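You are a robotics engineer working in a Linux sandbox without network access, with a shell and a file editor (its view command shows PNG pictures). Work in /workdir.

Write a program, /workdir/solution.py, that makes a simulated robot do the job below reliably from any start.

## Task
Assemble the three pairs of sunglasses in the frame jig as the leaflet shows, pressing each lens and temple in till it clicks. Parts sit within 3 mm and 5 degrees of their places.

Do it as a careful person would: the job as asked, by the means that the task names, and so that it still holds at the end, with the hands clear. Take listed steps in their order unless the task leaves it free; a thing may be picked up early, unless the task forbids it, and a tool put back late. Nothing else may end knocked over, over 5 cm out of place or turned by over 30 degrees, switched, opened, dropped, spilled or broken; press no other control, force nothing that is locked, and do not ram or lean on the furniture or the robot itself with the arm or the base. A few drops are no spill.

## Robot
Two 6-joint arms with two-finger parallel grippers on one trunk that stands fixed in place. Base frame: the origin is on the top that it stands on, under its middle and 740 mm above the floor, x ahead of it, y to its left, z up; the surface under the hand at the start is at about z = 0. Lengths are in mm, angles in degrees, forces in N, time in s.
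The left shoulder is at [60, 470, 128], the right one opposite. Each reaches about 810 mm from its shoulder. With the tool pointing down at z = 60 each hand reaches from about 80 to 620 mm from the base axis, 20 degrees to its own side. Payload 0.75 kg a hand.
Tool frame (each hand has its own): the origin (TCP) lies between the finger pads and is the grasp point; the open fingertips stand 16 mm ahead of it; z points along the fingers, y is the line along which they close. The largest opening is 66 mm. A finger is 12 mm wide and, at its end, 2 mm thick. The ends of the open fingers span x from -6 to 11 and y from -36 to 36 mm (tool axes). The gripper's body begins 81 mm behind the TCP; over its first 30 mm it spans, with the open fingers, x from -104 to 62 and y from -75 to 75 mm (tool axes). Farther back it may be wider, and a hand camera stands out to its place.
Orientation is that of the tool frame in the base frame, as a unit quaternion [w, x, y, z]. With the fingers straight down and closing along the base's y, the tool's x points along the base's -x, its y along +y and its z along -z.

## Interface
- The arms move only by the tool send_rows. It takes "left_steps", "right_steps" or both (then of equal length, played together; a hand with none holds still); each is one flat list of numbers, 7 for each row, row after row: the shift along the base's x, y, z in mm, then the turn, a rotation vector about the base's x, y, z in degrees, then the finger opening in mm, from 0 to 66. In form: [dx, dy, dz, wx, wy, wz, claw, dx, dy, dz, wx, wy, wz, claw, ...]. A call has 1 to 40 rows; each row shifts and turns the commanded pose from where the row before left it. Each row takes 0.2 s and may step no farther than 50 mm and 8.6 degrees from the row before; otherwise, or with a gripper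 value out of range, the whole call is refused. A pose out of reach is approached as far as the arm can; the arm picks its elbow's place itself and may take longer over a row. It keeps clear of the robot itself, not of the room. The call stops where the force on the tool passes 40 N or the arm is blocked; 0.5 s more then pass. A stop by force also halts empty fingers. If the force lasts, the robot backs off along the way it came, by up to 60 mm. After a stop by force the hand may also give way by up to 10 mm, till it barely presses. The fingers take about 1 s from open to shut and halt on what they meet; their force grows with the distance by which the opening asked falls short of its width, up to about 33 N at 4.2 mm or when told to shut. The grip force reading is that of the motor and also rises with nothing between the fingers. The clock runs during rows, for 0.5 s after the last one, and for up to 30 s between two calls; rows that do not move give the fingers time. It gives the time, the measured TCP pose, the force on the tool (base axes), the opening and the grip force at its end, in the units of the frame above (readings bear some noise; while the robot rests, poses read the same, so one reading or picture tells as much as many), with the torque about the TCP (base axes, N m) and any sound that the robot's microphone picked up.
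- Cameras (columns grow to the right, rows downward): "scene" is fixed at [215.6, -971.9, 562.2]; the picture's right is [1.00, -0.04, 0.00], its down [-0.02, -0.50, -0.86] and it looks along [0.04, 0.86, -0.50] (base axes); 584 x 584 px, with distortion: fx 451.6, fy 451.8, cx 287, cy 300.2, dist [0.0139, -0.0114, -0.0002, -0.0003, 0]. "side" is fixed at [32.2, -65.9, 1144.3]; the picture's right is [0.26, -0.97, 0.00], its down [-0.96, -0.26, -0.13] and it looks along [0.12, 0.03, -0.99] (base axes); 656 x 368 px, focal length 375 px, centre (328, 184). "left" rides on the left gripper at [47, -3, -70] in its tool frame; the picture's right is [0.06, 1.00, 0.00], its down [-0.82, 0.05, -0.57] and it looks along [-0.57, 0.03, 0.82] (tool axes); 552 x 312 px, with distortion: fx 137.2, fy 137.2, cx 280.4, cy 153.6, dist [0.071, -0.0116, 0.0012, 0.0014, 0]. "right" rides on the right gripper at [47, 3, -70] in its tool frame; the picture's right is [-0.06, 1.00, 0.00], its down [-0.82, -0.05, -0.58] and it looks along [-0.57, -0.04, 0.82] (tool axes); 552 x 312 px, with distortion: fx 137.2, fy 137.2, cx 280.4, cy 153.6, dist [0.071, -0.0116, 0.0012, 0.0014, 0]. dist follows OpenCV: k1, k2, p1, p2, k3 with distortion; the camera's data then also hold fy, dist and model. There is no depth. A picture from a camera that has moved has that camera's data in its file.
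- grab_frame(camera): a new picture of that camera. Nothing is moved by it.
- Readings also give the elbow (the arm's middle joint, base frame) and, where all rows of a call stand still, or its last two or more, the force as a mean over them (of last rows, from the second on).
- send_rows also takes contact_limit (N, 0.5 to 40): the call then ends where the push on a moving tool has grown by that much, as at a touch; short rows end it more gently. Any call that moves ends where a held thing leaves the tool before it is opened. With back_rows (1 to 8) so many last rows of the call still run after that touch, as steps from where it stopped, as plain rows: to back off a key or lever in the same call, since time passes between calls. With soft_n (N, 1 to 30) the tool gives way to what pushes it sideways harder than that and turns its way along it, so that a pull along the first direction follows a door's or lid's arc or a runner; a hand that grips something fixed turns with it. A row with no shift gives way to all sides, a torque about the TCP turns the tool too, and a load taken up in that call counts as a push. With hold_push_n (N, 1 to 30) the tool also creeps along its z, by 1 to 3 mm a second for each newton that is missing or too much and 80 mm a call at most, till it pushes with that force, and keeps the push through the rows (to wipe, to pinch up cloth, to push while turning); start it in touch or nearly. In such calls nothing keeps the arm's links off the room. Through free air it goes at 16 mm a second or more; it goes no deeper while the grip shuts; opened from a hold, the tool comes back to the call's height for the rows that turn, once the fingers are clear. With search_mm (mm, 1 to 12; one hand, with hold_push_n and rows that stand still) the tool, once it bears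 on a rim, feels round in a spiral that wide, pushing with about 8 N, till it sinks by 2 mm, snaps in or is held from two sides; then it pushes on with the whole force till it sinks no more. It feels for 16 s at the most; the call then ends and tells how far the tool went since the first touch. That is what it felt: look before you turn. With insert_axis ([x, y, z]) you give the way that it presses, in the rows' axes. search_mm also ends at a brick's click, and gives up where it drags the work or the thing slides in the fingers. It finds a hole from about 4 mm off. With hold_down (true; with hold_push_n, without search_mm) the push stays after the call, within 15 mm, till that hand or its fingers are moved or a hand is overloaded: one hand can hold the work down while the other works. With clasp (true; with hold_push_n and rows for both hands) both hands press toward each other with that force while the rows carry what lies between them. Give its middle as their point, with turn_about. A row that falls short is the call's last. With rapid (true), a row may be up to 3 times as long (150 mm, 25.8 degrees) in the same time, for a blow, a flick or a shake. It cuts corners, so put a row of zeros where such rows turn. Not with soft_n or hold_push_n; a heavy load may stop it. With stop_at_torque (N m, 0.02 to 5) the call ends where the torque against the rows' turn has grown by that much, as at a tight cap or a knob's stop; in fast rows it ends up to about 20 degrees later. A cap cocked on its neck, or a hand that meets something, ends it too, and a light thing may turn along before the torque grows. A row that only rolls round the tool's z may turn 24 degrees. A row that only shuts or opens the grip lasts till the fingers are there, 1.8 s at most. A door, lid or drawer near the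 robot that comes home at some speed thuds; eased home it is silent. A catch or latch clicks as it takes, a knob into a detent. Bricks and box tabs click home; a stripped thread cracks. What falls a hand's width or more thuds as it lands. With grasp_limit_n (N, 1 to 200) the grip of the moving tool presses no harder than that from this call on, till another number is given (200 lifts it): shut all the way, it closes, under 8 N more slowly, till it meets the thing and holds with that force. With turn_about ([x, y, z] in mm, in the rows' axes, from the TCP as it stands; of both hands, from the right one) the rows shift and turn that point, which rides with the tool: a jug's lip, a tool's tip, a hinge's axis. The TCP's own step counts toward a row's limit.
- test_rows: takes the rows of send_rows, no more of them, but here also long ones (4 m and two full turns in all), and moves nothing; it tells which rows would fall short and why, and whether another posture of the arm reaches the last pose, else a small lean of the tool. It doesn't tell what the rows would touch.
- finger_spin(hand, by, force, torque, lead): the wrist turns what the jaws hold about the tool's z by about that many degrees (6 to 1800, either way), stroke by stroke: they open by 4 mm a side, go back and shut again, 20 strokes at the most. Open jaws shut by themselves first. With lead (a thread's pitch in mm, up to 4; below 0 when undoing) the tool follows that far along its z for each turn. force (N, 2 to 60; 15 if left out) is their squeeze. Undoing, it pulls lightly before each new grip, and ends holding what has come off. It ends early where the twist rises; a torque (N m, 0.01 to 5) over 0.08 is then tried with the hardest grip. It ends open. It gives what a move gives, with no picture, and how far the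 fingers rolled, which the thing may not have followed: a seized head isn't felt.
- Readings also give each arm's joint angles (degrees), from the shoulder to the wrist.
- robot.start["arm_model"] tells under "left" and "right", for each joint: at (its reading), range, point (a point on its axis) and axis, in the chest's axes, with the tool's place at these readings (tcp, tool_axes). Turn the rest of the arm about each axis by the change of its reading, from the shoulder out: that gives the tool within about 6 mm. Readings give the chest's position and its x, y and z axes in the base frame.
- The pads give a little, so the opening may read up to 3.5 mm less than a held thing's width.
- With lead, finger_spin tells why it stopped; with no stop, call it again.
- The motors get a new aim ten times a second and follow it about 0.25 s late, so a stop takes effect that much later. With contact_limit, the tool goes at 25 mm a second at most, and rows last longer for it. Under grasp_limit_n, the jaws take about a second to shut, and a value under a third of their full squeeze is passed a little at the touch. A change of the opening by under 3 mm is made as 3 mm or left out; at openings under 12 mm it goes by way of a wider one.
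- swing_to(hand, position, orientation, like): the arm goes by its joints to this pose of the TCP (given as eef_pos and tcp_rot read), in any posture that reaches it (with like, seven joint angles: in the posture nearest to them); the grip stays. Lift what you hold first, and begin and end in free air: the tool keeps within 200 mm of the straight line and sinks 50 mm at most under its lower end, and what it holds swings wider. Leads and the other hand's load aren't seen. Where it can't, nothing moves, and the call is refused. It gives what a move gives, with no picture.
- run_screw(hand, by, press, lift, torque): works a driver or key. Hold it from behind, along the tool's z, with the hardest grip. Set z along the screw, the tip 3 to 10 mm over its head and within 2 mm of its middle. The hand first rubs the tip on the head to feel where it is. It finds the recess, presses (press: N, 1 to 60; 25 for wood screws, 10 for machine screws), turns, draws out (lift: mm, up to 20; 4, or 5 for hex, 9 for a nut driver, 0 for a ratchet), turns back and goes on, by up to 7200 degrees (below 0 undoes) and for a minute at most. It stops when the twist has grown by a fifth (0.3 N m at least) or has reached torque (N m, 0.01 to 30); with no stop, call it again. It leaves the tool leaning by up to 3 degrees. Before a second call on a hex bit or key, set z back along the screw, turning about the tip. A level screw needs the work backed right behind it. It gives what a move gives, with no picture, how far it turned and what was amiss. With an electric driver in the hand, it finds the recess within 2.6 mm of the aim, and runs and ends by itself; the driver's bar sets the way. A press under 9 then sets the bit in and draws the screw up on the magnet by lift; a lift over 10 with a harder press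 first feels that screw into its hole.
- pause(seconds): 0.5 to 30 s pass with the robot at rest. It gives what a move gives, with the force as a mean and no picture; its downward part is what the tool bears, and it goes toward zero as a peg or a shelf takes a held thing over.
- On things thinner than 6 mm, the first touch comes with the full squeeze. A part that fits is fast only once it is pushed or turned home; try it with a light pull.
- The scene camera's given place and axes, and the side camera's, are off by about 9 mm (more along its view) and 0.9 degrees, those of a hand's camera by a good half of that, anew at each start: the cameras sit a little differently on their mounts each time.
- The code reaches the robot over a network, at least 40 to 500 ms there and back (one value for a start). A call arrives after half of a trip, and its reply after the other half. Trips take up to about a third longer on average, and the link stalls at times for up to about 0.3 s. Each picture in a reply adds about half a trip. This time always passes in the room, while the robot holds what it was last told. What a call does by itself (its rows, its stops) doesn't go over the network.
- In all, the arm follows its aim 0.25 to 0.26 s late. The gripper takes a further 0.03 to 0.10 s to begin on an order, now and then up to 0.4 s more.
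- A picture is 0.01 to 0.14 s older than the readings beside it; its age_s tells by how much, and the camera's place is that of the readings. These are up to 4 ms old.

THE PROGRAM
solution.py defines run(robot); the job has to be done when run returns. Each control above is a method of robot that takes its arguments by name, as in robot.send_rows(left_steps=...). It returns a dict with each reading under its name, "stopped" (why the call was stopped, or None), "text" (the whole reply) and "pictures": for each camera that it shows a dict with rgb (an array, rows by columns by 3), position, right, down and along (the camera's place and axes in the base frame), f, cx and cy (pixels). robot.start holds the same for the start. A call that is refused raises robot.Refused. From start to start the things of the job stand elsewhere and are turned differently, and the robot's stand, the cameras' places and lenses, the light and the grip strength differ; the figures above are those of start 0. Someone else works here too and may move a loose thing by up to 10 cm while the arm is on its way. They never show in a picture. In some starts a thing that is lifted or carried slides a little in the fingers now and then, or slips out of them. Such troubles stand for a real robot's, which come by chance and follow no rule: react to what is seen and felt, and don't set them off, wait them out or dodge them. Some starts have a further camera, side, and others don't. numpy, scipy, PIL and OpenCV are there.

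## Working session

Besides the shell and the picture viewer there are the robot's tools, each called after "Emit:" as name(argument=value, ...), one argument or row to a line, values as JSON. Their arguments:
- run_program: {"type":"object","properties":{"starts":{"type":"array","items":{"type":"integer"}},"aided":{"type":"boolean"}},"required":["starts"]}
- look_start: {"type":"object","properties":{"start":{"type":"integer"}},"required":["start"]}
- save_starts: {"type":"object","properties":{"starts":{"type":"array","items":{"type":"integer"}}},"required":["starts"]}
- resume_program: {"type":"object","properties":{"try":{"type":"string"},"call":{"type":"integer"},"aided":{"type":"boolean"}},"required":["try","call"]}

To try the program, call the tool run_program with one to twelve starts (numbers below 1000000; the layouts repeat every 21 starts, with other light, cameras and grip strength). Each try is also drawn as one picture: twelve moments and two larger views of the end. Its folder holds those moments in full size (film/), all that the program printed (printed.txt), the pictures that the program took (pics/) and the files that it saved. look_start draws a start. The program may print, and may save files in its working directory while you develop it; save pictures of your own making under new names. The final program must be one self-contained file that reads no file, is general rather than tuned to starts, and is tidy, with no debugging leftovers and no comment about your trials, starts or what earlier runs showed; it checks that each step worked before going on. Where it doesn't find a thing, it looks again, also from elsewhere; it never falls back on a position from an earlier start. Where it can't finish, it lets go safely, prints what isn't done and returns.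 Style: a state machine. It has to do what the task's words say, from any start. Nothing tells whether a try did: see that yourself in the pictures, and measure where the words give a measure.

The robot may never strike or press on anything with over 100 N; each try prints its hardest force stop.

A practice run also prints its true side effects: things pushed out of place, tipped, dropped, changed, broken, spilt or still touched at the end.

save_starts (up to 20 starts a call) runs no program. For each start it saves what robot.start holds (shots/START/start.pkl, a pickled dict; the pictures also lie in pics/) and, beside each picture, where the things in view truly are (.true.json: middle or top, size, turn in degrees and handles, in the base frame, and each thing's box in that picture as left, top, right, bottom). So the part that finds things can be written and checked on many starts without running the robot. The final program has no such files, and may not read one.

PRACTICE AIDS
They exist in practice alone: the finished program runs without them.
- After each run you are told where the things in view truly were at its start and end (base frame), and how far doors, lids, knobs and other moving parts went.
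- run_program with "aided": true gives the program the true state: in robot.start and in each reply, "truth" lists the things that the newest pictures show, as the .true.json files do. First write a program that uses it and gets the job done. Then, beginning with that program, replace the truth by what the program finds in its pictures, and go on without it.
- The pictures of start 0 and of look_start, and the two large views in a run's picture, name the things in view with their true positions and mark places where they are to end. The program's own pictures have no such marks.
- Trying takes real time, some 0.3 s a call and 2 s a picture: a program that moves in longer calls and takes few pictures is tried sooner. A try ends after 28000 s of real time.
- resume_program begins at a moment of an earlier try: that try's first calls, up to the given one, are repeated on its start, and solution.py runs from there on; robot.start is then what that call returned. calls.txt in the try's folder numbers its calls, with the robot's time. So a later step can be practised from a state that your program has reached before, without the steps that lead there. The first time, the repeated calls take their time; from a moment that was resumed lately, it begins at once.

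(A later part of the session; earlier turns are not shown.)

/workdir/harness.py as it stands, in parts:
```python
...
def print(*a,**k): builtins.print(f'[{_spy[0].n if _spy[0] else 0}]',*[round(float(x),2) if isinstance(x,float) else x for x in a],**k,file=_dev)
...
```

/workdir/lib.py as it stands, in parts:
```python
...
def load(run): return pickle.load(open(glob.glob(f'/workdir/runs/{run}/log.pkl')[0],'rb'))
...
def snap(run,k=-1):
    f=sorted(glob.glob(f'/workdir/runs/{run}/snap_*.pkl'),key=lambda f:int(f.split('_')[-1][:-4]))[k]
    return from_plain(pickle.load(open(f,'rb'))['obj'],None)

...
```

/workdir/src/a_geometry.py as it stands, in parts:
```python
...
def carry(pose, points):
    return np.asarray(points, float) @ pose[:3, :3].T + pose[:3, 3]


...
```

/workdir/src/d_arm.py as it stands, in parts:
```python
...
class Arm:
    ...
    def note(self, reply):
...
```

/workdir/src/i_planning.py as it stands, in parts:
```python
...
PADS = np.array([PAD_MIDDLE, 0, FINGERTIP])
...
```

```bash
cd /workdir; cut -c1-175 runs/035_start15/dev.txt | grep -v 'CHOOSE\|INSPECT' | head -130
```

```text
[0] PREPARE t 0.0 cpu 0.42
[19] calibrated left 7 1.14 [ 0.    0.22 -0.38 -0.07  1.9   0.03] [352.34  19.4   -0.05   0.     0.     0.18] [0.86, 0.9, 0.82, 0.86, 0.89, 0.88, 0.9]
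[36] calibrated right 7 1.06 [ 0.   -0.13 -0.02  2.59 -0.71 -1.89] [352.5   26.47   0.44   0.     0.     0.71] [0.8, 0.9, 0.85, 0.88, 0.82, 0.89, 0.91]
[36] SEARCH t 50.8 cpu 5.62
[66] survey [38, 40, 42, 44, 46, 48, 50, 52, 56, 58, 60, 62, 64, 66]
[66]    spotted front [(0.83, -21.0, -38.0, 14.0), (0.66, -198.0, 124.0, 6.0), (0.59, -24.0, 313.0, 15.0), (0.24, 156.0, -441.0, 2.0)]
[66]    spotted temple [(0.95, 169.0, -296.0, 1.0), (0.87, -205.0, -231.0, 2.0), (0.86, 104.0, -469.0, 4.0), (0.85, 156.0, -424.0, 2.0), (0.82, -163.0, -54.0, 2.0), (0.74, 40.
[74]    inspect None front -1 [70, 72, 74] 0.85 [-21.06 -37.01  15.04] moved 1.46
[74]    known 0.59 -1.0 1
[82]    inspect None front -1 [78, 80, 82] 0.84 [-198.35  124.22    7.65] moved 2.74
[82]    known 1.85 -1.0 1
[88]    inspect None front -1 [84, 86, 88] 0.74 [-24.77 313.68  15.52] moved 1.7
[88]    known 1.07 -1.0 1
[94]    inspect None lens -1 [92, 94] 0.7 [ -77.   -237.13   24.67] moved 1.35
[94]    known 1.2 -1.0 1
[98]    inspect None lens 1 [96, 98] 0.67 [ -77.11 -163.22   24.85] moved 1.25
[98]    known 1.17 1.0 1
[102]    inspect None lens -1 [100, 102] 0.75 [  -1.03 -236.84   25.47] moved 1.75
[102]    known 0.5 -1.0 -1
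[106]    inspect None lens 1 [104, 106] 0.75 [  -1.11 -163.22   25.45] moved 1.78
[106]    known 0.54 1.0 -1
[110]    inspect None lens -1 [108, 110] 0.14 [  86.9  -243.91   18.94] moved 15.82
[110]    instead 0.38 [ -74.86 -112.24   18.2 ]
[114]    inspect None lens -1 [112, 114] 0.21 [ -62.25 -110.44   22.3 ] moved 19.92
[114]    instead 0.5 [  74.14 -160.77   23.65]
[118]    inspect None lens -1 [116, 118] 0.33 [  74.87 -160.57   21.87] moved 7.21
[118]    instead 0.4 [  20.87 -106.4    12.37]
[118]    known 0.42 -1.0 1
[122]    inspect None lens 1 [120, 122] 0.16 [  87.01 -153.03   14.74] moved 21.95
[122]    instead 0.26 [-57.41 -88.38  16.89]
[126]    inspect None lens 1 [124, 126] 0.12 [ -51.9  -112.49   19.85] moved 25.8
[126]    instead 0.45 [  75.2  -162.58   24.54]
[130]    inspect None lens 1 [128, 130] 0.41 [  75.37 -162.82   25.14] moved 1.12
[130]    known 0.19 1.0 1
[138]    inspect None temple -1 [132, 134, 136, 138] 0.92 [ 167.61 -296.12    2.75] moved 3.12
[138]    known 1.09 0.08 -1
[146]    inspect None temple -1 [140, 142, 144, 146] 0.77 [-206.97 -229.67    2.74] moved 2.92
[146]    known 0.61 0.16 -1
[154]    inspect None temple -1 [148, 150, 152, 154] 0.88 [ 104.06 -468.04    3.4 ] moved 1.17
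[154]    known 0.99 -0.19 -1
[162]    inspect None temple -1 [156, 158, 160, 162] 0.89 [ 155.6  -423.84    2.45] moved 1.67
[162]    known 1.63 -0.11 -1
[170]    inspect None temple -1 [164, 166, 168, 170] 0.75 [-163.49  -53.26    2.7 ] moved 1.99
[170]    known 1.59 0.07 -1
[178]    inspect None temple -1 [172, 174, 176, 178] 0.81 [  39.17 -321.21   36.91] moved 1.32
[178]    known 0.61 -0.2 1
[178] PLAN t 375.9 cpu 69.32
[178]    for the red pair's front : assemble red front -1 [-198.35  124.22    7.65] left cost 0.0 open 58.0 [-0.4 38.1 16.9] [ 0.  0. -1.] []
[178] PICK t 375.9 cpu 69.35
[182]    hover 182 0.93 258 [ 0.03 -0.14  0.05 -0.5   0.64 -0.18]
[183]    descend [ 0.05  0.4  -0.47] [-0.1   0.02 -0.03]
[188]    down [-0.15  0.23  0.26] 5.78
[189]    shut 46.0
[191]    in hand 191 0.93 292 46.0 [ 0.11 -0.33 -0.07 -0.5  -0.41 -0.09]
[191] SEAT t 397.9 cpu 69.95
[193]    in hand 193 0.91 294 46.0 [-0.07  0.05  0.03 -0.2  -0.19 -0.08]
[193]    jig 0.96 99 [-0.29 -0.37  0.19 -0.08  0.18 -0.08]
[194]    descend [ 0.43 -0.04  2.17] [ 0.03 -0.08  0.06]
[197]    seat [-0.24 -0.63  0.47] [-0.37 -0.34  0.4  -0.03 -0.13 -0.06]
[208]    inspect red front -1 [204, 206, 208] 0.79 [80.35  0.11 14.93] moved 0.57
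[208]    known 1.72 -2.0 -1
[208]    seated? [-0.44  0.11 -0.23 -0.01  0.28 -0.06]
[208] DONE the red pair's front
[208] PLAN t 431.8 cpu 71.03
[208]    for the black pair's front : assemble black front -1 [-21.06 -37.01  15.04] left cost 0.3 open 58.0 [-0.4 38.1 16.9] [ 0.  0. -1.] []
[208] PICK t 431.8 cpu 71.09
[212]    hover 212 0.91 264 [-0.6   0.1  -0.05 -0.36  0.66 -0.02]
[213]    descend [-0.6   0.74  1.47] [-0.18  0.02 -0.17]
[214]    down [-0.    0.59  0.52] -0.95
[215]    shut 46.2
[217]    in hand 217 0.9 274 46.2 [ 0.97 -1.87 -0.74  0.54  0.56  2.9 ]
[217] SEAT t 449.3 cpu 71.66
[219]    in hand 219 0.92 270 46.2 [ 0.02  0.02 -0.22  0.17  0.22  0.01]
[219]    jig 0.96 72 [-0.31 -0.37 -0.03 -0.13  0.18 -0.09]
[220]    descend [ 0.01  0.23 -1.26] [0.2  0.06 0.02]
[228]    seat [-0.23 -0.26 -0.24] [-0.34  0.03  0.27 -0.27  0.07 -0.01]
[239]    inspect black front -1 [235, 237, 239] 0.8 [-79.66  -0.1   15.4 ] moved 0.79
[239]    known 0.58 -2.0 1
[239]    seated? [-0.47 -0.09  0.25  0.22  0.6   0.03]
[239] DONE the black pair's front
[239] PLAN t 481.8 cpu 72.84
[239]    for the brown pair's front : assemble brown front -1 [-24.77 313.68  15.52] left cost 0.0 open 58.0 [-0.4 38.1 16.9] [ 0.  0. -1.] []
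[239] PICK t 481.8 cpu 72.87
[243]    hover 243 0.87 252 [ 0.17 -0.24 -0.1   0.44  0.3   0.11]
[244]    descend [-0.56 -0.68  0.09] [ 0.03 -0.1   0.21]
[249]    down [-0.44  0.51 -0.46] 6.19
[250]    shut 46.0
[252]    in hand 252 0.89 290 46.0 [ 0.38 -0.13  0.01  0.08 -0.08 -0.06]
[252] SEAT t 503.0 cpu 73.48
[254]    in hand 254 0.89 285 46.0 [-0.02  0.08 -0.16 -0.02  0.08  0.07]
[254]    jig 0.95 32 [-0.34  0.09 -0.26 -0.06 -0.01 -0.02]
[255]    descend [ 0.76 -0.69  2.39] [-0.18 -0.18  0.12]
[258]    seat [ 0.54 -0.3   0.39] [-0.51 -0.27  0.95 -0.28  0.07 -0.12]
[269]    inspect brown front -1 [265, 267, 269] 0.79 [ 0.51  0.27 14.98] moved 0.51
[269]    known 1.03 -2.0 1
[269]    seated? [-0.28  0.27 -0.17  0.09  0.4   0.05]
[269] DONE the brown pair's front
[269] PLAN t 531.1 cpu 74.59
[269]    for the red pair's left lens : assemble red lens 1 [  -1.11 -163.22   25.45] right cost 2.27 open 46.2 [-1.2  -6.47 17.82] [ 0.    0.56 -0.83] []
[269] PICK t 531.1 cpu 74.72
[271]    hover 271 0.88 52 [ 0.37 -0.13  0.03  0.34  0.03  0.1 ]
[272]    descend [1.3  0.97 1.54] [ 0.32  0.25 -0.18]
[274]    descend [-0.71  0.56  1.18] [ 0.    0.44 -0.11]
[280]    down [ 0.72  0.71 -0.56] 17.17
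[281]    shut 34.2
[283]    in hand 283 0.95 36 34.2 [ 0.15 -2.89  0.57  0.54 -0.27  0.87]
[283] LAY_IN t 553.3 cpu 75.33
[285]    in hand 285 0.89 36 34.2 [ 0.25  0.48 -1.28 -2.69  0.61 -0.38]
[285]    front 285 0.9 222 [ 0.02  0.53 -0.45 -0.1  -0.17  0.11]
[286]    descend [0.06 2.3  7.03] [ 0.7  -0.16 -0.22]
[288]    descend [-1.27 -1.27 -2.04] [-0.16 -0.02  0.05]
[290]    descend [-0.02  0.79  0.02] [ 0.13 -0.2   0.07]
[296]    laid [ 0.41  0.18 -0.47] [-0.41 -0.18  3.74  0.    0.25 -0.18]
[299] PRESS t 576.2 cpu 75.58
[302]    descend [1.24 0.11 1.99] [ 0.23 -0.06  0.13]
[304]    F 4 [-1.06  4.62  4.91] [9.0, 9.6, 12.7] False
[305]    F 8 [-1.39  4.54  4.93] [4.4, 5.1, 14.4] False
[306]    >> t=586.0 heard: snap
[306]    F 12 [-2.52  3.44  4.12] [8.6, 10.6, 16.8] True
[308] DONE the red pair's left lens
[308] PLAN t 588.9 cpu 75.67
[308]    for the brown pair's left lens : assemble brown lens 1 [ -77.11 -163.22   24.85] right cost 1.1 open 46.2 [-1.2  -7.04 15.82] [-0.    0.21 -0.98] []
[308] PICK t 588.9 cpu 75.73
[310]    hover 310 1.0 48 [ 0.11  0.48  0.33 -0.07  0.08  0.06]
[311]    descend [ 0.39 -0.2  -0.39] [ 0.03 -0.12  0.18]
[315]    down [-0.25 -0.61 -0.27] 16.85
[316]    shut 34.2
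[318]    in hand 318 0.99 47 34.2 [ 0.25  0.23 -0.06  1.17 -1.2   0.15]
[318] LAY_IN t 605.9 cpu 76.21
[320]    in hand 320 0.84 48 34.2 [ 2.45 -0.2  -0.72  0.32 -8.62 -0.76]
```

```bash
cd /workdir && cut -c1-150 runs/035_start15/dev.txt | grep -v 'CHOOSE\|INSPECT\|PLAN\|PICK\|descend\|LAY_IN\|PRESS' | sed -n '/^\[320\]/,$p' | head -105
```

```text
[320]    in hand 320 0.84 48 34.2 [ 2.45 -0.2  -0.72  0.32 -8.62 -0.76]
[320]    front 320 0.83 149 [-0.51  1.68  1.37  0.27  0.08  0.25]
[328]    laid [-0.27  0.15  0.52] [ 0.27 -0.15  4.3  -0.32  0.11 -0.17]
[338]    F 4 [-0.21  4.7   1.98] [6.2, 9.0, 11.9] False
[339]    F 8 [-0.31  4.32  2.01] [5.5, 8.5, 12.3] False
[340]    F 12 [-0.99  3.22  1.99] [7.3, 11.9, 16.6] False
[341]    >> t=638.8 heard: snap
[341]    F 16 [-1.63  2.6   1.36] [3.4, 6.6, 15.7] True
[343] DONE the brown pair's left lens
[343]    for the black pair's left lens : assemble black lens 1 [  75.37 -162.82   25.14] right cost 0.8 open 46.2 [-1.2   0.01 17.32] [ 0.    0.21 -0
[345]    hover 345 0.9 51 [-0.19 -0.38 -0.24 -0.2   0.29 -0.08]
[351]    down [-0.15  0.2  -0.23] 16.58
[352]    shut 34.2
[354]    in hand 354 0.94 40 34.2 [ 0.09 -0.29  0.08 -0.65 -1.04 -1.38]
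[356]    in hand 356 0.69 41 34.2 [-0.8  -0.11  0.96 -2.01 -0.65  1.68]
[356]    front 356 0.95 184 [ 0.17  0.21 -0.93 -0.16 -0.08  0.19]
[362]    laid [ 0.13 -0.14 -0.35] [-0.13  0.14  2.96 -0.23  0.35 -0.13]
[370]    F 4 [0.05 6.42 2.89] [4.2, 12.3, 13.6] False
[371]    F 8 [-0.25  5.98  2.91] [6.3, 15.2, 15.6] False
[372]    >> t=685.2 heard: snap
[372]    F 12 [-1.02  5.    2.  ] [3.6, 6.2, 13.5] True
[374] DONE the black pair's left lens
[374]    for the red pair's right lens : assemble red lens -1 [  -1.03 -236.84   25.47] right cost 0.8 open 46.2 [-1.2   0.01 17.32] [ 0.    0.21 -0.9
[376]    hover 376 0.99 50 [ 0.48 -0.46 -0.4  -0.02  0.46 -0.11]
[381]    down [ 0.21 -0.23  0.33] 16.75
[382]    shut 34.2
[384]    in hand 384 1.0 42 34.2 [-0.11 -0.59  0.7  -0.83 -1.19  1.1 ]
[386]    in hand 386 0.79 43 34.2 [-0.35 -0.09  0.69 -1.32 -0.39 -0.15]
[386]    front 386 0.79 152 [-1.04 -0.72  0.37 -0.11  0.16 -0.38]
[393]    laid [ 0.22  0.23 -0.17] [-0.22 -0.23  1.77 -0.21 -0.12 -0.05]
[401]    F 4 [-0.53  4.04  1.8 ] [-4.9, -6.6, 8.6] False
[402]    F 8 [-0.77  3.69  1.53] [-2.2, -0.4, 14.3] False
[403]    >> t=729.2 heard: snap
[403]    F 12 [-1.52  3.36  0.72] [-5.4, -5.9, 12.8] True
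[405] DONE the red pair's right lens
[405]    for the brown pair's right lens : assemble brown lens -1 [ -77.   -237.13   24.67] right cost 0.0 open 46.2 [-1.2  3.6 15.9] [ 0.  0. -1.] []
[407]    hover 407 1.0 51 [ 0.31  0.24  0.18 -0.65  0.1  -0.11]
[414]    down [1.04 1.04 0.21] 16.54
[415]    shut 34.2
[417]    in hand 417 0.98 46 34.2 [ 0.22 -2.47 -0.36 -1.48 -0.27  1.31]
[419]    in hand 419 0.78 47 34.2 [ 0.42 -0.04 -1.44  1.21  3.68 -3.68]
[419]    front 419 0.73 143 [-0.42 -1.87  0.15 -0.38  0.09 -0.16]
[430]    laid [-3.91 -6.73 -0.13] [ 3.91  6.73  3.15  1.09 -0.48 -0.35]
[438]    F 4 [-1.59 -2.03  2.31] [2.4, 3.7, 13.5] False
[439]    F 8 [-1.56 -2.11  2.31] [-2.4, -4.0, 13.5] False
[440]    F 12 [-1.54 -2.1   2.32] [6.0, 8.6, 22.0] False
[441]    F 16 [-1.65 -2.19  2.32] [6.5, 9.1, 24.8] False
[442]    F 20 [-1.68 -2.18  2.33] [-1.2, -0.4, 22.5] False
[443]    F 24 [-1.67 -2.23  2.24] [6.8, 9.2, 32.4] False
[444]    F 28 [-1.77 -2.34  2.35] [5.6, 8.9, 34.7] False
[445]    >> t=783.7 stopped in row 3 (right hand): the force on the tool passed its limit at 40 N (the readings are from after the stop); the commande
[447] SETBACK the lens did not click ['  File "solution.py", line 1639, in run', '    state = state()']
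[447] RECOVER t 786.4 cpu 78.96
[454]    inspect brown lens -1 [452, 454] 0.0 [ -0.86 -36.74  15.22] moved 2.91
[454]    instead 0.38 [-91.39 113.94  35.27]
[458]    inspect brown lens -1 [456, 458] 0.03 [-104.77  114.22   21.26] moved 27.51
[458]    instead 0.38 [-164.46  296.24   37.89]
[464]    inspect brown lens -1 [462, 464] 0.0 [-162.86  295.87   22.47] moved 17.28
[464]    instead 0.43 [-71.38 161.42   5.37]
[464]    known 0.61 -2.0 1
[464] SEARCH t 824.8 cpu 89.49
[496] survey [468, 470, 472, 474, 476, 478, 480, 482, 486, 488, 490, 492, 494, 496]
[496]    spotted lens [(0.47, 143.0, 474.0, 5.0), (0.38, -204.0, 403.0, 4.0)]
[498]    inspect None lens -1 [498] 0.38 [138.92 472.89   3.69] moved 15.98
[498]    instead 0.48 [140.44 474.08   2.4 ]
[498]    known 0.59 -1.0 -1
[498] SEARCH t 883.4 cpu 104.37
[526] survey [502, 504, 506, 508, 510, 512, 514, 518, 520, 522, 524, 526]
[526]    spotted lens [(0.28, 83.0, -253.0, 8.0), (0.18, 297.0, -131.0, 11.0)]
[532]    inspect None lens -1 [530, 532] 0.15 [  81.29 -251.35   20.85] moved 19.23
[532]    instead 0.37 [105.8  -96.06  10.56]
[536]    inspect None lens -1 [534, 536] 0.02 [  84.21 -111.1    14.68] moved 27.31
[536]    instead 0.24 [ -56.79 -144.3    22.71]
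[540]    inspect None lens -1 [538, 540] 0.02 [ -60.12 -152.64   30.82] moved 12.92
[540]    instead 0.3 [   8.77 -243.59   29.54]
[540]    known 0.43 -1.0 -1
[540] SEARCH t 978.5 cpu 131.67
[570] survey [542, 544, 546, 548, 550, 552, 554, 556, 560, 562, 564, 566, 568, 570]
[570]    spotted lens [(0.32, 357.0, -129.0, 14.0), (0.28, 42.0, -555.0, 4.0)]
[572]    inspect None lens -1 [] 0 [ 356.99 -128.7    13.73] moved 0.0
[572] SEARCH t 1030.5 cpu 144.18
[602] survey [574, 576, 578, 580, 582, 584, 586, 588, 592, 594, 596, 598, 600, 602]
[602]    spotted lens [(0.31, -59.0, -300.0, 20.0), (0.29, 206.0, 477.0, 28.0)]
[608]    inspect None lens -1 [606, 608] 0.07 [ -50.16 -285.84   12.46] moved 19.55
[608]    instead 0.47 [ -29.03 -111.95   14.29]
[612]    inspect None lens -1 [610, 612] 0.18 [ -23.26 -112.11   20.79] moved 13.84
[612]    instead 0.42 [-113.33   62.8    25.93]
[616]    inspect None lens -1 [614, 616] 0.08 [-114.82   75.02   10.98] moved 26.4
[616]    instead 0.52 [-208.77  251.24   33.12]
[616]    known 0.48 -1.0 -1
[616] SETBACK the black pair's right lens cannot be gripped ['  File "solution.py", line 1639, in run', '    state = state()']
[616] RECOVER t 1120.2 cpu 167.96
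[622]    inspect black lens -1 [620, 622] 0.25 [  33.7  -110.14   19.86] moved 16.7
[622]    instead 0.32 [-110.18  -83.4     5.89]
[622]    known 0.49 -2.0 -1
[622] SETBACK the black pair's right lens cannot be gripped ['  File "solution.py", line 1639, in run', '    state = state()']
[622] RECOVER t 1137.8 cpu 171.64
[628]    inspect black lens -1 [626, 628] 0.01 [-116.21  -88.3    10.41] moved 14.22
[628]    instead 0.42 [ -34.66 -112.03   19.19]
[628]    known 0.49 -3.0 -1
[628]    for the black pair's right lens : assemble black lens -1 [ -34.66 -112.03   19.19] right cost 4.79 open 41.2 [-1.2  -7.04 15.82] [-0.    0.21
[630]    hover 630 0.16 49 [-0.69 -4.98 -0.9  -0.05 -0.   -0.03]
[636]    down [1.72 2.53 4.72] -2.15
[637]    shut 0.0
[640] SETBACK the fingers did not get hold of a lens ['  File "solution.py", line 1639, in run', '    state = state()']
```

```bash
cd /workdir && cat > t43.py <<'E'
from lib import *
import sys
run,a,b=sys.argv[1],int(sys.argv[2]),int(sys.argv[3]); side=sys.argv[4] if len(sys.argv)>4 else 'right'
job=snap(run,0); A=job.room.arms[side=='right']; last=None
for e in load(run):
    if a-1<=e['n']<=b:
        A.note(e['r']); st=np.reshape(e['kw'].get(side+'_steps',[0]*7),(-1,7))
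        if last is not None: print(e['n'],len(st),'cmd',st[:,:6].sum(0),'dq',A.q-last[0],'dp',carry(A.pose,PADS)-last[1],e['r'][side+'_force'])
        last=A.q,carry(A.pose,PADS)
print(A.q,last[1])
E
python t43.py 035_start15 420 431; grep descend runs/035_start{15,0}/dev.txt | cut -d: -f2 | cut -c1-40 | tr -s ' ' | tr '\n' ' '; grep -h 'laid\|down\|SETB' runs/035_start0/dev.txt | cut -c1-100
```

```text
421 2 cmd [  1.04   6.34 -14.49   0.     0.     0.  ] dq [-0.    0.01 -0.16  0.03 -1.1   0.18] dp [2.66 4.15 0.81] [-5.6, -7.7, -0.6]
422 2 cmd [ 0.87 -0.12 -1.18  0.    0.    0.  ] dq [-0.   -0.03  0.02  0.01 -0.19 -0.  ] dp [0.35 0.55 0.2 ] [-6.4, -9.1, -0.1]
423 2 cmd [-0.81  0.67 -0.72  0.    0.    0.  ] dq [-0.01  0.05 -0.1   0.06  0.03 -0.02] dp [0.1  0.32 0.1 ] [-7.2, -12.1, -0.2]
424 2 cmd [ 1.13 -0.54  0.04  0.    0.    0.  ] dq [ 0.01  0.06 -0.24 -0.01 -0.    0.01] dp [0.53 0.92 0.7 ] [-6.5, -10.5, 0.5]
425 2 cmd [-0.68  1.24 -1.49  0.    0.    0.  ] dq [ 0.01  0.02 -0.01 -0.   -0.12  0.05] dp [ 0.23  0.42 -0.1 ] [-6.6, -8.7, 1.0]
426 2 cmd [-0.07  0.41 -1.19  0.    0.    0.  ] dq [ 0.02  0.13 -0.05 -0.01 -0.05  0.05] dp [ 0.01  0.21 -1.01] [-6.0, -9.4, 1.2]
427 2 cmd [ 1.8  -1.33  1.2   0.    0.    0.  ] dq [-0.01  0.1  -0.05 -0.   -0.05 -0.  ] dp [ 0.2   0.19 -0.7 ] [-3.6, -5.4, 1.3]
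428 2 cmd [-0.23  0.93 -2.57  0.    0.    0.  ] dq [-0.01  0.1  -0.05 -0.    0.   -0.  ] dp [ 0.1  0.  -0.7] [-7.1, -9.9, 0.8]
429 2 cmd [-0.06 -0.15  1.26  0.    0.    0.  ] dq [-0.    0.02 -0.03 -0.   -0.07 -0.  ] dp [ 0.21  0.3  -0.  ] [-2.1, -3.6, 1.4]
430 2 cmd [ 1.49 -0.33 -2.24  0.    0.    0.  ] dq [ 0.01  0.13 -0.03  0.05 -0.19 -0.  ] dp [ 0.12  0.62 -1.08] [-8.9, -11.7, 0.2]
431 1 cmd [-2.01  0.13  8.65  0.43 -0.22  0.18] dq [ 0.01  0.01 -0.02 -0.06  0.    0.01] dp [ 0.11 -0.02 -0.01] [1.0, 1.0, -1.4]
[ 57.27  44.58  57.97  -0.52  75.36 -29.47] [  1.68 -27.48  18.94]
[183] descend [ 0.05 0.4 -0.47] [-0 [194] descend [ 0.43 -0.04 2.17] [ 0 [213] descend [-0.6 0.74 1.47] [-0 [220] descend [ 0.01 0.23 -1.26] [0. [244] descend [-0.56 -0.68 0.09] [ 0 [255] descend [ 0.76 -0.69 2.39] [-0 [272] descend [1.3 0.97 1.54] [ 0.32 [274] descend [-0.71 0.56 1.18] [ 0 [286] descend [0.06 2.3 7.03] [ 0.7  [288] descend [-1.27 -1.27 -2.04] [-0 [290] descend [-0.02 0.79 0.02] [ 0 [302] descend [1.24 0.11 1.99] [ 0.23 [311] descend [ 0.39 -0.2 -0.39] [ 0 [321] descend [0.79 1.18 5.57] [ 0.43 [323] descend [-0.55 -0.01 -0.9 ] [-0 [334] descend [ 0.87 -2.4 -2.26] [-0 [336] descend [-0.57 0.43 -0.58] [-0 [346] descend [-0.54 -0.75 0.16] [-0 [357] descend [1.19 0.05 1.84] [ 0.21 [368] descend [ 0.39 -0.08 -0.61] [-0 [377] descend [-0.64 0.47 0.32] [-0 [387] descend [1.34 0.12 6.33] [ 0.4  [389] descend [ 0.98 -0.39 0.65] [0. [399] descend [-0.02 1.93 -0.84] [-0 [408] descend [-0.05 -0.95 0.29] [-0 [420] descend [0.54 0.88 5.57] [ 0.51 [436] descend [0.2 1.11 2.58] [ 0.21 [631] descend [-0.92 -1.55 -4.71] [-0 [633] descend [-2.03 -0.97 -1.29] [0. [635] descend [ 0.29 -0.08 -0.7 ] [-0 [657] descend [ 0.46 -0.63 -1.05] [ 0 [181] descend [-0.36 -1.33 -1.42] [-0 [205] descend [0.23 0.24 0.31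] [-0.23 [216] descend [1.6 0.09 3.71] [-0.12 [218] descend [-0.74 0.88 -1.01] [ 0 [254] descend [ 0.19 -1. 1.57] [-0 [261] descend [-0.38 0.52 -0.75] [ 0 [280] descend [ 0.31 0.12 -0.21] [-0 [287] descend [0.07 0.08 0.87] [ 0.21 [306] descend [-1.4 0.21 0.58] [0. [317] descend [-0.82 0.45 2.3 ] [-0 [338] descend [ 0.24 -0.1 -0.71] [ 0 [367] descend [-0.54 -0.78 0.44] [-0 [379] descend [0.2 0.59 1.55] [ 0.22 [388] descend [ 0.74 -0.31 3.22] [ 0 [397] descend [-1.05 -0.77 -1.86] [-0 [406] descend [ 0.23 -0.64 3.81] [ 0 [414] descend [ 0.24 -0.19 -1.18] [ 0 [426] descend [-0.1 0.2 0.55] [-0 [457] descend [-0.63 -0.62 0.73] [-0 [591] descend [-0.81 0.05 -0.48] [-0 [601] descend [0.17 1.1 2.4 ] [ 0.15 [610] descend [-1.38 -0.38 0.3 ] [-0 [621] descend [-0.83 0.95 -0.43] [-0 [633] descend [1.13 1.04 5.69] [ 0.51 [635] descend [ 0.61 -0.14 0.02] [-0 [645] descend [-0.17 0.22 1.36] [-0 [653] descend [-0.32 -0.53 0.46] [-0 [663] descend [ 0.74 -0.51 -0.96] [-0 [672] descend [ 1.09 -0.07 2.82] [ 0 [184]    down [-0.36 -0.97  0.26] 5.19
[210]    down [ 0.34 -0.23  0.05] 8.12
[255]    down [1.31 0.09 0.48] 0.55
[281]    down [0.48 0.11 0.67] -0.81
[311]    down [-0.1  -0.86  0.39] 13.29
[344]    down [ 0.17 -0.09  0.48] 6.09
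[348] SETBACK the fingers did not get hold of a lens ['  File "solution.py", line 1639, in run', '  
[373]    down [-0.24  0.26  0.06] 16.9
[382]    laid [0.14 0.92 0.14] [-0.14 -0.92  1.08 -0.25  0.29 -0.13]
[400]    down [-0.59 -0.36  0.36] 16.71
[408]    laid [ 0.21  0.02 -0.36] [-0.21 -0.02  6.33 -0.48  0.31  0.47]
[432]    down [ 0.46 -0.42  0.45] 24.69
[436] SETBACK the fingers did not get hold of a lens ['  File "solution.py", line 1639, in run', '  
[458]    down [-0.61 -2.13  1.08] -1.36
[462] SETBACK the fingers did not get hold of a lens ['  File "solution.py", line 1639, in run', '  
[480] SETBACK the black pair's left lens cannot be gripped ['  File "solution.py", line 1639, in run
[595]    down [-0.02 -0.17 -0.92] 16.04
[604]    laid [ 0.22  0.32 -0.4 ] [-0.22 -0.32  3.4  -0.12  0.17  0.09]
[627]    down [0.26 0.11 0.06] 17.04
[639]    laid [-0.14  0.34 -0.03] [ 0.14 -0.34  4.96  0.27  0.09 -0.39]
[657]    down [-0.15  0.05 -0.2 ] 9.64
[666]    laid [-0.15 -4.02 -0.23] [ 0.15  4.02 14.11  2.48 -0.93 -0.  ]
[682] SETBACK the lens did not click ['  File "solution.py", line 1639, in run', '    state = state(
```

```bash
cd /workdir && ls && wc -l src/* && cat src/a_geometry.py src/b_models.py
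```

```text
G.pkl
__pycache__
al_005_start20.pkl
al_005_start5.pkl
ba.py
cal.pkl
dev.py
dry.py
ed.py
fing.pkl
fing1.py
fing2.py
fing3.py
fing4.py
fing80.pkl
fingx.pkl
front.pkl
geo.py
harness.py
hook.py
jig3.py
jigmap.pkl
jigmap.py
jigmap2.py
kin1.py
lens.pkl
lib.py
m_front.py
m_lens.py
m_temple.py
m_temple2.py
mk.py
p1.py
p10.py
p2.py
p3.py
p4.py
p5.py
p6.py
p7.py
p8.py
p9.py
p_common.py
p_exp.py
p_ins.py
p_plain.py
p_run.py
pics
runs
shots
solution.py
src
src_v5
src_v6
src_v7
src_v8
start0
t1.py
t10.py
t11.py
t12.py
t13.py
t14.py
t15.py
t16.py
t17.py
t18.py
t19.py
t2.py
t20.py
t21.py
t22.py
t23.py
t24.py
t25.py
t26.py
t27.py
t28.py
t29.py
t3.py
t30.py
t31.py
t32.py
t33.py
t34.py
t35.py
t36.py
t37.py
t38.py
t39.py
t4.py
t40.py
t41.py
t42.py
t43.py
t5.py
t6.py
t7.py
t8.py
t9.py
temple.pkl
temple2.pkl
util.py
v
views.pkl
  139 src/a_geometry.py
  150 src/b_models.py
  294 src/c_vision.py
  273 src/d_arm.py
   91 src/e_calibration.py
  167 src/f_room.py
  188 src/g_finding.py
   76 src/h_handling.py
  195 src/i_planning.py
  434 src/j_job.py
 2007 total
import copy
import itertools

import cv2
import numpy as np
from scipy.optimize import least_squares, linear_sum_assignment
from scipy.sparse.csgraph import dijkstra
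from scipy.spatial import cKDTree
from scipy.spatial.transform import Rotation


# ---------------------------------------------------------------- poses (mm, degrees)

def frame(rotation=np.eye(3), position=(0, 0, 0)):
    pose = np.eye(4)
    pose[:3, :3], pose[:3, 3] = rotation, position
    return pose


def shift(x=0.0, y=0.0, z=0.0):
    return frame(position=(x, y, z))


def turn(axis, angle):
    c, s = np.cos(np.radians(angle)), np.sin(np.radians(angle))
    j, k = (axis + 1) % 3, (axis + 2) % 3
    pose = np.eye(4)
    pose[j, j], pose[j, k], pose[k, j], pose[k, k] = c, -s, s, c
    return pose


def rx(angle):
    return turn(0, angle)


def ry(angle):
    return turn(1, angle)


def rz(angle):
    return turn(2, angle)


def raised(pose, height):
    return shift(z=height) @ pose


def inverse(pose):
    return frame(pose[:3, :3].T, -pose[:3, :3].T @ pose[:3, 3])


def carry(pose, points):
    return np.asarray(points, float) @ pose[:3, :3].T + pose[:3, 3]


def nudged(pose, step):
    """The pose shifted by step[:3] and turned by step[3:] about its own origin, in outer axes."""
    spin = cv2.Rodrigues(np.radians(np.asarray(step[3:6], float)))[0]
    return frame(spin @ pose[:3, :3], pose[:3, 3] + step[:3])


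def difference(goal, pose):
    """The step with which nudged() takes pose to goal."""
    spin = Rotation.from_matrix(goal[:3, :3] @ pose[:3, :3].T).as_rotvec(degrees=True)
    return np.r_[goal[:3, 3] - pose[:3, 3], spin]


def heading(vector):
    return np.degrees(np.arctan2(vector[1], vector[0]))


def norm(vectors):
    return np.linalg.norm(vectors, axis=-1)


def unit(vectors):
    return vectors / np.maximum(norm(vectors)[..., None], 1e-9)


def box(xs, ys, zs):
    return np.array(list(itertools.product(xs, ys, zs)), float)


def information(*spreads):
    return np.diag(1 / np.square(np.array(spreads, float)))


# ---------------------------------------------------------------- arm kinematics

UPPER_ARM, ELBOW_OFFSET, FOREARM, HAND = 300.0, 59.6, 300.0, 199.85
JOINT_LOW = np.array([-170, -98, 34, -165, 12, -168.0])
JOINT_HIGH = np.array([170, 66, 170, 165, 121, 168.0])
DOWN = ry(180)
FLANGE = ry(90)


def links(shoulder, q):
    """Frames at the elbow, the wrist and the tool."""
    elbow = frame(position=shoulder) @ rz(q[0]) @ ry(q[1]) @ shift(ELBOW_OFFSET, 0, UPPER_ARM)
    wrist = elbow @ ry(q[2] - 90) @ shift(FOREARM) @ rx(q[3]) @ ry(q[4]) @ rx(q[5])
    return elbow, wrist, wrist @ shift(HAND) @ FLANGE


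def forward(shoulder, q):
    return links(shoulder, q)[2]


def backward(shoulder, pose):
    """Joint angles for a tool pose, elbow up and wrist bent down; None out of reach."""
    wrist = pose[:3, 3] - HAND * pose[:3, 2] - shoulder
    upper, span = np.hypot(UPPER_ARM, ELBOW_OFFSET), norm(wrist)
    if not 20 < span < upper + FOREARM:
        return None
    crank = np.degrees(np.arctan2(ELBOW_OFFSET, UPPER_ARM))
    at_shoulder = np.degrees(np.arccos((upper**2 + span**2 - FOREARM**2) / (2 * upper * span)))
    at_elbow = np.degrees(np.arccos((upper**2 + FOREARM**2 - span**2) / (2 * upper * FOREARM)))
    q1 = heading(wrist)
    q2 = heading([wrist[2], norm(wrist[:2])]) - at_shoulder - crank
    q3 = 180 - at_elbow + crank
    m = (rz(q1) @ ry(q2 + q3 - 90))[:3, :3].T @ pose[:3, :3] @ FLANGE[:3, :3].T
    q5 = np.degrees(np.arccos(np.clip(m[0, 0], -1, 1)))
    return np.array([q1, q2, q3, heading([-m[2, 0], m[1, 0]]), q5, heading([m[0, 2], m[0, 1]])])


def jacobian(shoulder, q):
    """Shift (mm) and turn (degrees) of the tool for a degree of each joint."""
    pose = forward(shoulder, q)
    return np.array([difference(forward(shoulder, q + 0.001 * step), pose) for step in np.eye(6)]).T / 0.001


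def between(start, goal, count):
    """Poses evenly spaced on the straight way, the goal included."""
    step = difference(goal, start)
    return [nudged(start, step * k / count) for k in range(1, count + 1)]


def steps_needed(start, goal, length, angle):
    step = difference(goal, start)
    return int(np.ceil(max(norm(step[:3]) / length, norm(step[3:]) / angle, 1e-6)))
# ---------------------------------------------------------------- shapes of the things

def oval(harmonics, angles):
    """Points of a closed curve given by the Fourier terms of its radius."""
    radius = harmonics[0] + sum(c * np.cos(k * angles) + s * np.sin(k * angles)
                                for k, (c, s) in enumerate(harmonics[1:], 1))
    return np.c_[radius * np.cos(angles), radius * np.sin(angles)]


def level(points, height):
    return np.c_[points, np.full(len(points), height)]


def prism(profile, ys):
    """Corners of an (x, z) profile drawn out along y."""
    return np.array([(x, y, z) for y in ys for x, z in profile], float)


def tube(sections):
    """Convex pieces between a row of cross-sections."""
    return [np.r_[a, b] for a, b in zip(sections, sections[1:])]


def mirrored(pieces, side):
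    return [piece * [1, side, 1] for piece in pieces]


def skin(xs, ys, zs, spacing):
    """Points on the faces of a box."""
    points = box(*[np.linspace(a, b, int(np.ceil((b - a) / spacing)) + 1) for a, b in (xs, ys, zs)])
    return points[((points == points.min(0)) | (points == points.max(0))).any(1)]


# The jig's frame: origin at mat level under the middle station, x towards the fronts' top edge.
JIG_TOP, EYE_CENTRE = 12.0, 34.5
STATIONS = {"red": 80.0, "brown": 0.0, "black": -80.0}
LENS_COLOURS = {"red": "grey", "brown": "orange", "black": "green"}
PRINTED_EYE = (27.67, (0, 0.72), (-2.32, -0.37), (-1.57, 0.01), (-0.89, 0.01), (0.47, -0.12), (0.28, 0.08), (0.1, 0))
JIG_PLATE = box((-125.3, 122.7), (-97, 97), (0, JIG_TOP))
SEATS = [box((station - 1, station + 23), (65 * side, 78 * side), (JIG_TOP, 20))
         for station in STATIONS.values() for side in (1, -1)]

POST_TOP, POSTS = 23.3, box((-76, 0, 76), (-37, 37), [0])
TRAY = [box((-105, 105), (-68, 68), (0, 6))] + [box((-10, 10), (-10, 10), (6, POST_TOP)) + post for post in POSTS]
REST = [box((-115, 115), (-80, 80), (0, 6.5))] + [box((-108, 108), (y - 3.5, y + 3.5), (6, 18)) for y in (-58, -11, 11, 58)]
HOLDER = [box((-100, 100), (-40, 40), (0, 34))]
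LEAFLET, LEAFLET_LEAN = [box((0, 8), (-210, 210), (0, 290)), box((0, 60), (-130, 130), (0, 290))], 22.0
TRUNK = [box((-80, 62), (-62, 62), (0, 40)), box((-80, 35), (-35, 35), (0, 700))]
PEDESTAL = [box((-200, 102), (-102, 102), (0, 14)), box((-60, 60), (-60, 60), (0, 170))]
NEIGHBOURS = [box((-250, 900), (-900, -605), (0, 250)), box((-150, 900), (470, 900), (0, 170)), box((430, 900), (-900, 900), (0, 900))]


def printed_lines():
    angles = np.linspace(0, 2 * np.pi, 44, endpoint=False)
    ring, ahead = oval(PRINTED_EYE, angles), oval(PRINTED_EYE, angles + 0.01)
    points, tangents = [], []
    for station, side in itertools.product(STATIONS.values(), (-1, 1)):
        points.append(level((ring + [station, EYE_CENTRE]) * [1, side], JIG_TOP))
        tangents.append(level(unit(ahead - ring) * [1, side], 0))
    return np.concatenate(points), np.concatenate(tangents)


# A front lies on its face, its left eye at +y. A lens has the axes of its front.
EYE = (20.08, (-0.6, 0.71), (-2.73, -0.43), (-1.29, -0.03), (-0.74, 0.12), (0.55, -0.14), (0.44, 0.08), (0.14, 0))
AROUND = np.linspace(0, 2 * np.pi, 29)
RIM_TOP, LENS_THICKNESS, SOCKET_MOUTH = 5.7, 2.5, np.array([10.9, 66.4, 11.8])


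def eye_ring(outward):
    """The edge of the left eye's opening, moved outward by some millimetres."""
    normals = unit(oval(EYE, AROUND + 0.01) - oval(EYE, AROUND - 0.01))[:, ::-1] * [1, -1]
    return oval(EYE, AROUND) + normals * np.reshape(outward, (-1, 1))


def front_pieces():
    wall = 6.46 + 0.98 * np.cos(AROUND) + 0.28 * np.cos(2 * AROUND) - 0.19 * np.cos(3 * AROUND)
    profile = [(0, 0.7), (0.9, 0), (wall - 1, 0), (wall, 3.1), (wall, 4.8),
               (wall - 0.85, RIM_TOP), (1.8, RIM_TOP), (0, 2.4)]
    rim = np.stack([level(eye_ring(outward) + [0, EYE_CENTRE], z) for outward, z in profile], 1)
    bridge = [prism([(x + 3 * np.cos(a), 3 + 3.6 * np.sin(a)) for a in np.radians(np.arange(0, 360, 45))], [y])
              for x, y in ((11.2, 0), (10.9, 4), (9.5, 9.5))]
    hinge = [box((5.6, 16.2), (62.5, 70.3), (0, SOCKET_MOUTH[2])), box((5.6, 16.2), (60, 62.5), (0, 6.5))]
    nose_pad = np.array([(-4.9, 8.9, 10.5), (-9.1, 12.2, 8.3), (-0.5, 6.9, 7.3), (-9, 9.8, 7.5), (0, 9.5, 5), (-15, 14, 5)])
    half = tube(rim) + tube(bridge) + hinge + [nose_pad]
    return half + mirrored(half, -1)


def front_spine():
    half = np.r_[level(eye_ring(3.3)[1:] + [0, EYE_CENTRE], 3), [(11, 2.5, 3), (11, 66.5, 3), (11, 66.5, 8)]]
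    return np.r_[half, half * [1, -1, 1]]


def lens_pieces(side):
    ring = eye_ring(0.6)
    return mirrored([np.r_[level(ring, 0), level(ring, LENS_THICKNESS)]], side)


def lens_spine(side):
    return level(np.r_[eye_ring(-3)[1:], 0.65 * eye_ring(0)[1::2]] * [1, side], 1.2)


# A temple stands on its plug, its hook towards -x. Knots of the right one: x, y, z, half width, half thickness.
TEMPLE = np.array([(0, 0, 12, 4.1, 1.8), (0, 0.15, 35, 3.75, 1.7), (0, 0.6, 55, 3.3, 1.65), (0, 1.3, 72, 2.9, 1.6),
                   (0, 2.15, 85, 2.6, 1.55), (-0.6, 2.95, 94, 2.45, 1.5), (-2.55, 3.8, 102, 2.4, 1.55),
                   (-5.95, 4.8, 110, 2.4, 1.6), (-11.05, 6, 118, 2.7, 1.65), (-17.55, 7.25, 126, 3.1, 1.7),
                   (-24.65, 8.8, 134, 3.6, 1.8), (-34.4, 11.05, 144.8, 3.55, 1.6)])
PLUG_LENGTH = 6.0


def temple_pieces(side):
    across = unit(np.gradient(TEMPLE[:, :3] * [1, 0, 1], axis=0))[:, ::-1] * [1, 0, -1]
    octagon = [(1, 0.7), (0.78, 1), (-0.78, 1), (-1, 0.7), (-1, -0.7), (-0.78, -1), (0.78, -1), (1, -0.7)]
    arm = np.stack([TEMPLE[:, :3] + u * across * TEMPLE[:, 3:4] + v * TEMPLE[:, 4:] * [0, 1, 0] for u, v in octagon], 1)
    metal = [box((-2.8, 2.8), (-1.3, 1.3), (0, PLUG_LENGTH)), box((-4.3, 4.3), (-2.3, 2.3), (PLUG_LENGTH, 12))]
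    return mirrored(metal + tube(arm), -side)


def temple_spine(side):
    heights = np.arange(2, 145, 3.5)
    return np.stack([np.interp(heights, np.r_[0, TEMPLE[:, 2]], np.r_[0, TEMPLE[:, k]]) for k in range(3)], 1) * [1, -side, 1]


# The hand, in the tool's frame.
FINGERTIP, SHUT_OVERLAP, PAD_MIDDLE = 16.9, 2.1, 3.6
FINGER = [
    np.r_[box((-1.44, 8.58), (-0.13, 1.82), [FINGERTIP]),
          [(-31.2, 8.29, -65.8), (13.2, 8.29, -65.8), (18.7, 23.92, -33.7), (-15.4, 23.92, -29.8), (14.6, 23.92, -65.8)]],
    prism([(17.7, -58.7), (21.2, -58.0), (23.9, -56.4), (25.4, -54.8), (26.5, -52.9), (27.1, -50.8),
           (27.4, -48.3), (26.9, -45.5), (25.4, -42.5), (16.6, -33.2)], (12, 26.51)),
    box((-0.4, 19.6), (12, 26.51), (-71.8, -54.8)),
]
FINGER_SKIN = np.r_[
    np.concatenate([skin((-1.5 - 0.36 * back, 8.6 + 0.2 * back), (0.1 * back, 1.8 + 0.47 * back),
                         (FINGERTIP - back,) * 2, 3.5 + 0.2 * back) for back in (0, 3, 7, 12, 18, 26, 35, 45)]),
    skin((-31, 28), (8, 27), (-70, -38), 16), skin((-26, 26), (0, 42), (-84, -68), 18)]
HAND_BOXES = [((-30, 30), (-75, 75), (-111, -81)), ((30, 62), (-14, 14), (-96, -64)),
              ((-106, -52), (-23, 23), (-145, -95)), ((-52, -30), (-18, 18), (-145, -111)),
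              ((-30, 30), (-30, 30), (-222, -111))]
HAND_SKIN = np.concatenate([skin(*limits, 16) for limits in HAND_BOXES])
FOREARM_SKIN = skin((40, FOREARM), (-32, 32), (-25, 25), 26)


def fingers(opening):
    half = (opening if opening > 0.3 else -SHUT_OVERLAP) / 2
    return [(piece + [0, half, 0]) * [1, side, 1] for side in (1, -1) for piece in FINGER]


def finger_skin(opening):
    half = FINGER_SKIN + [0, opening / 2, 0]
    return np.r_[half, half * [1, -1, 1]]
```

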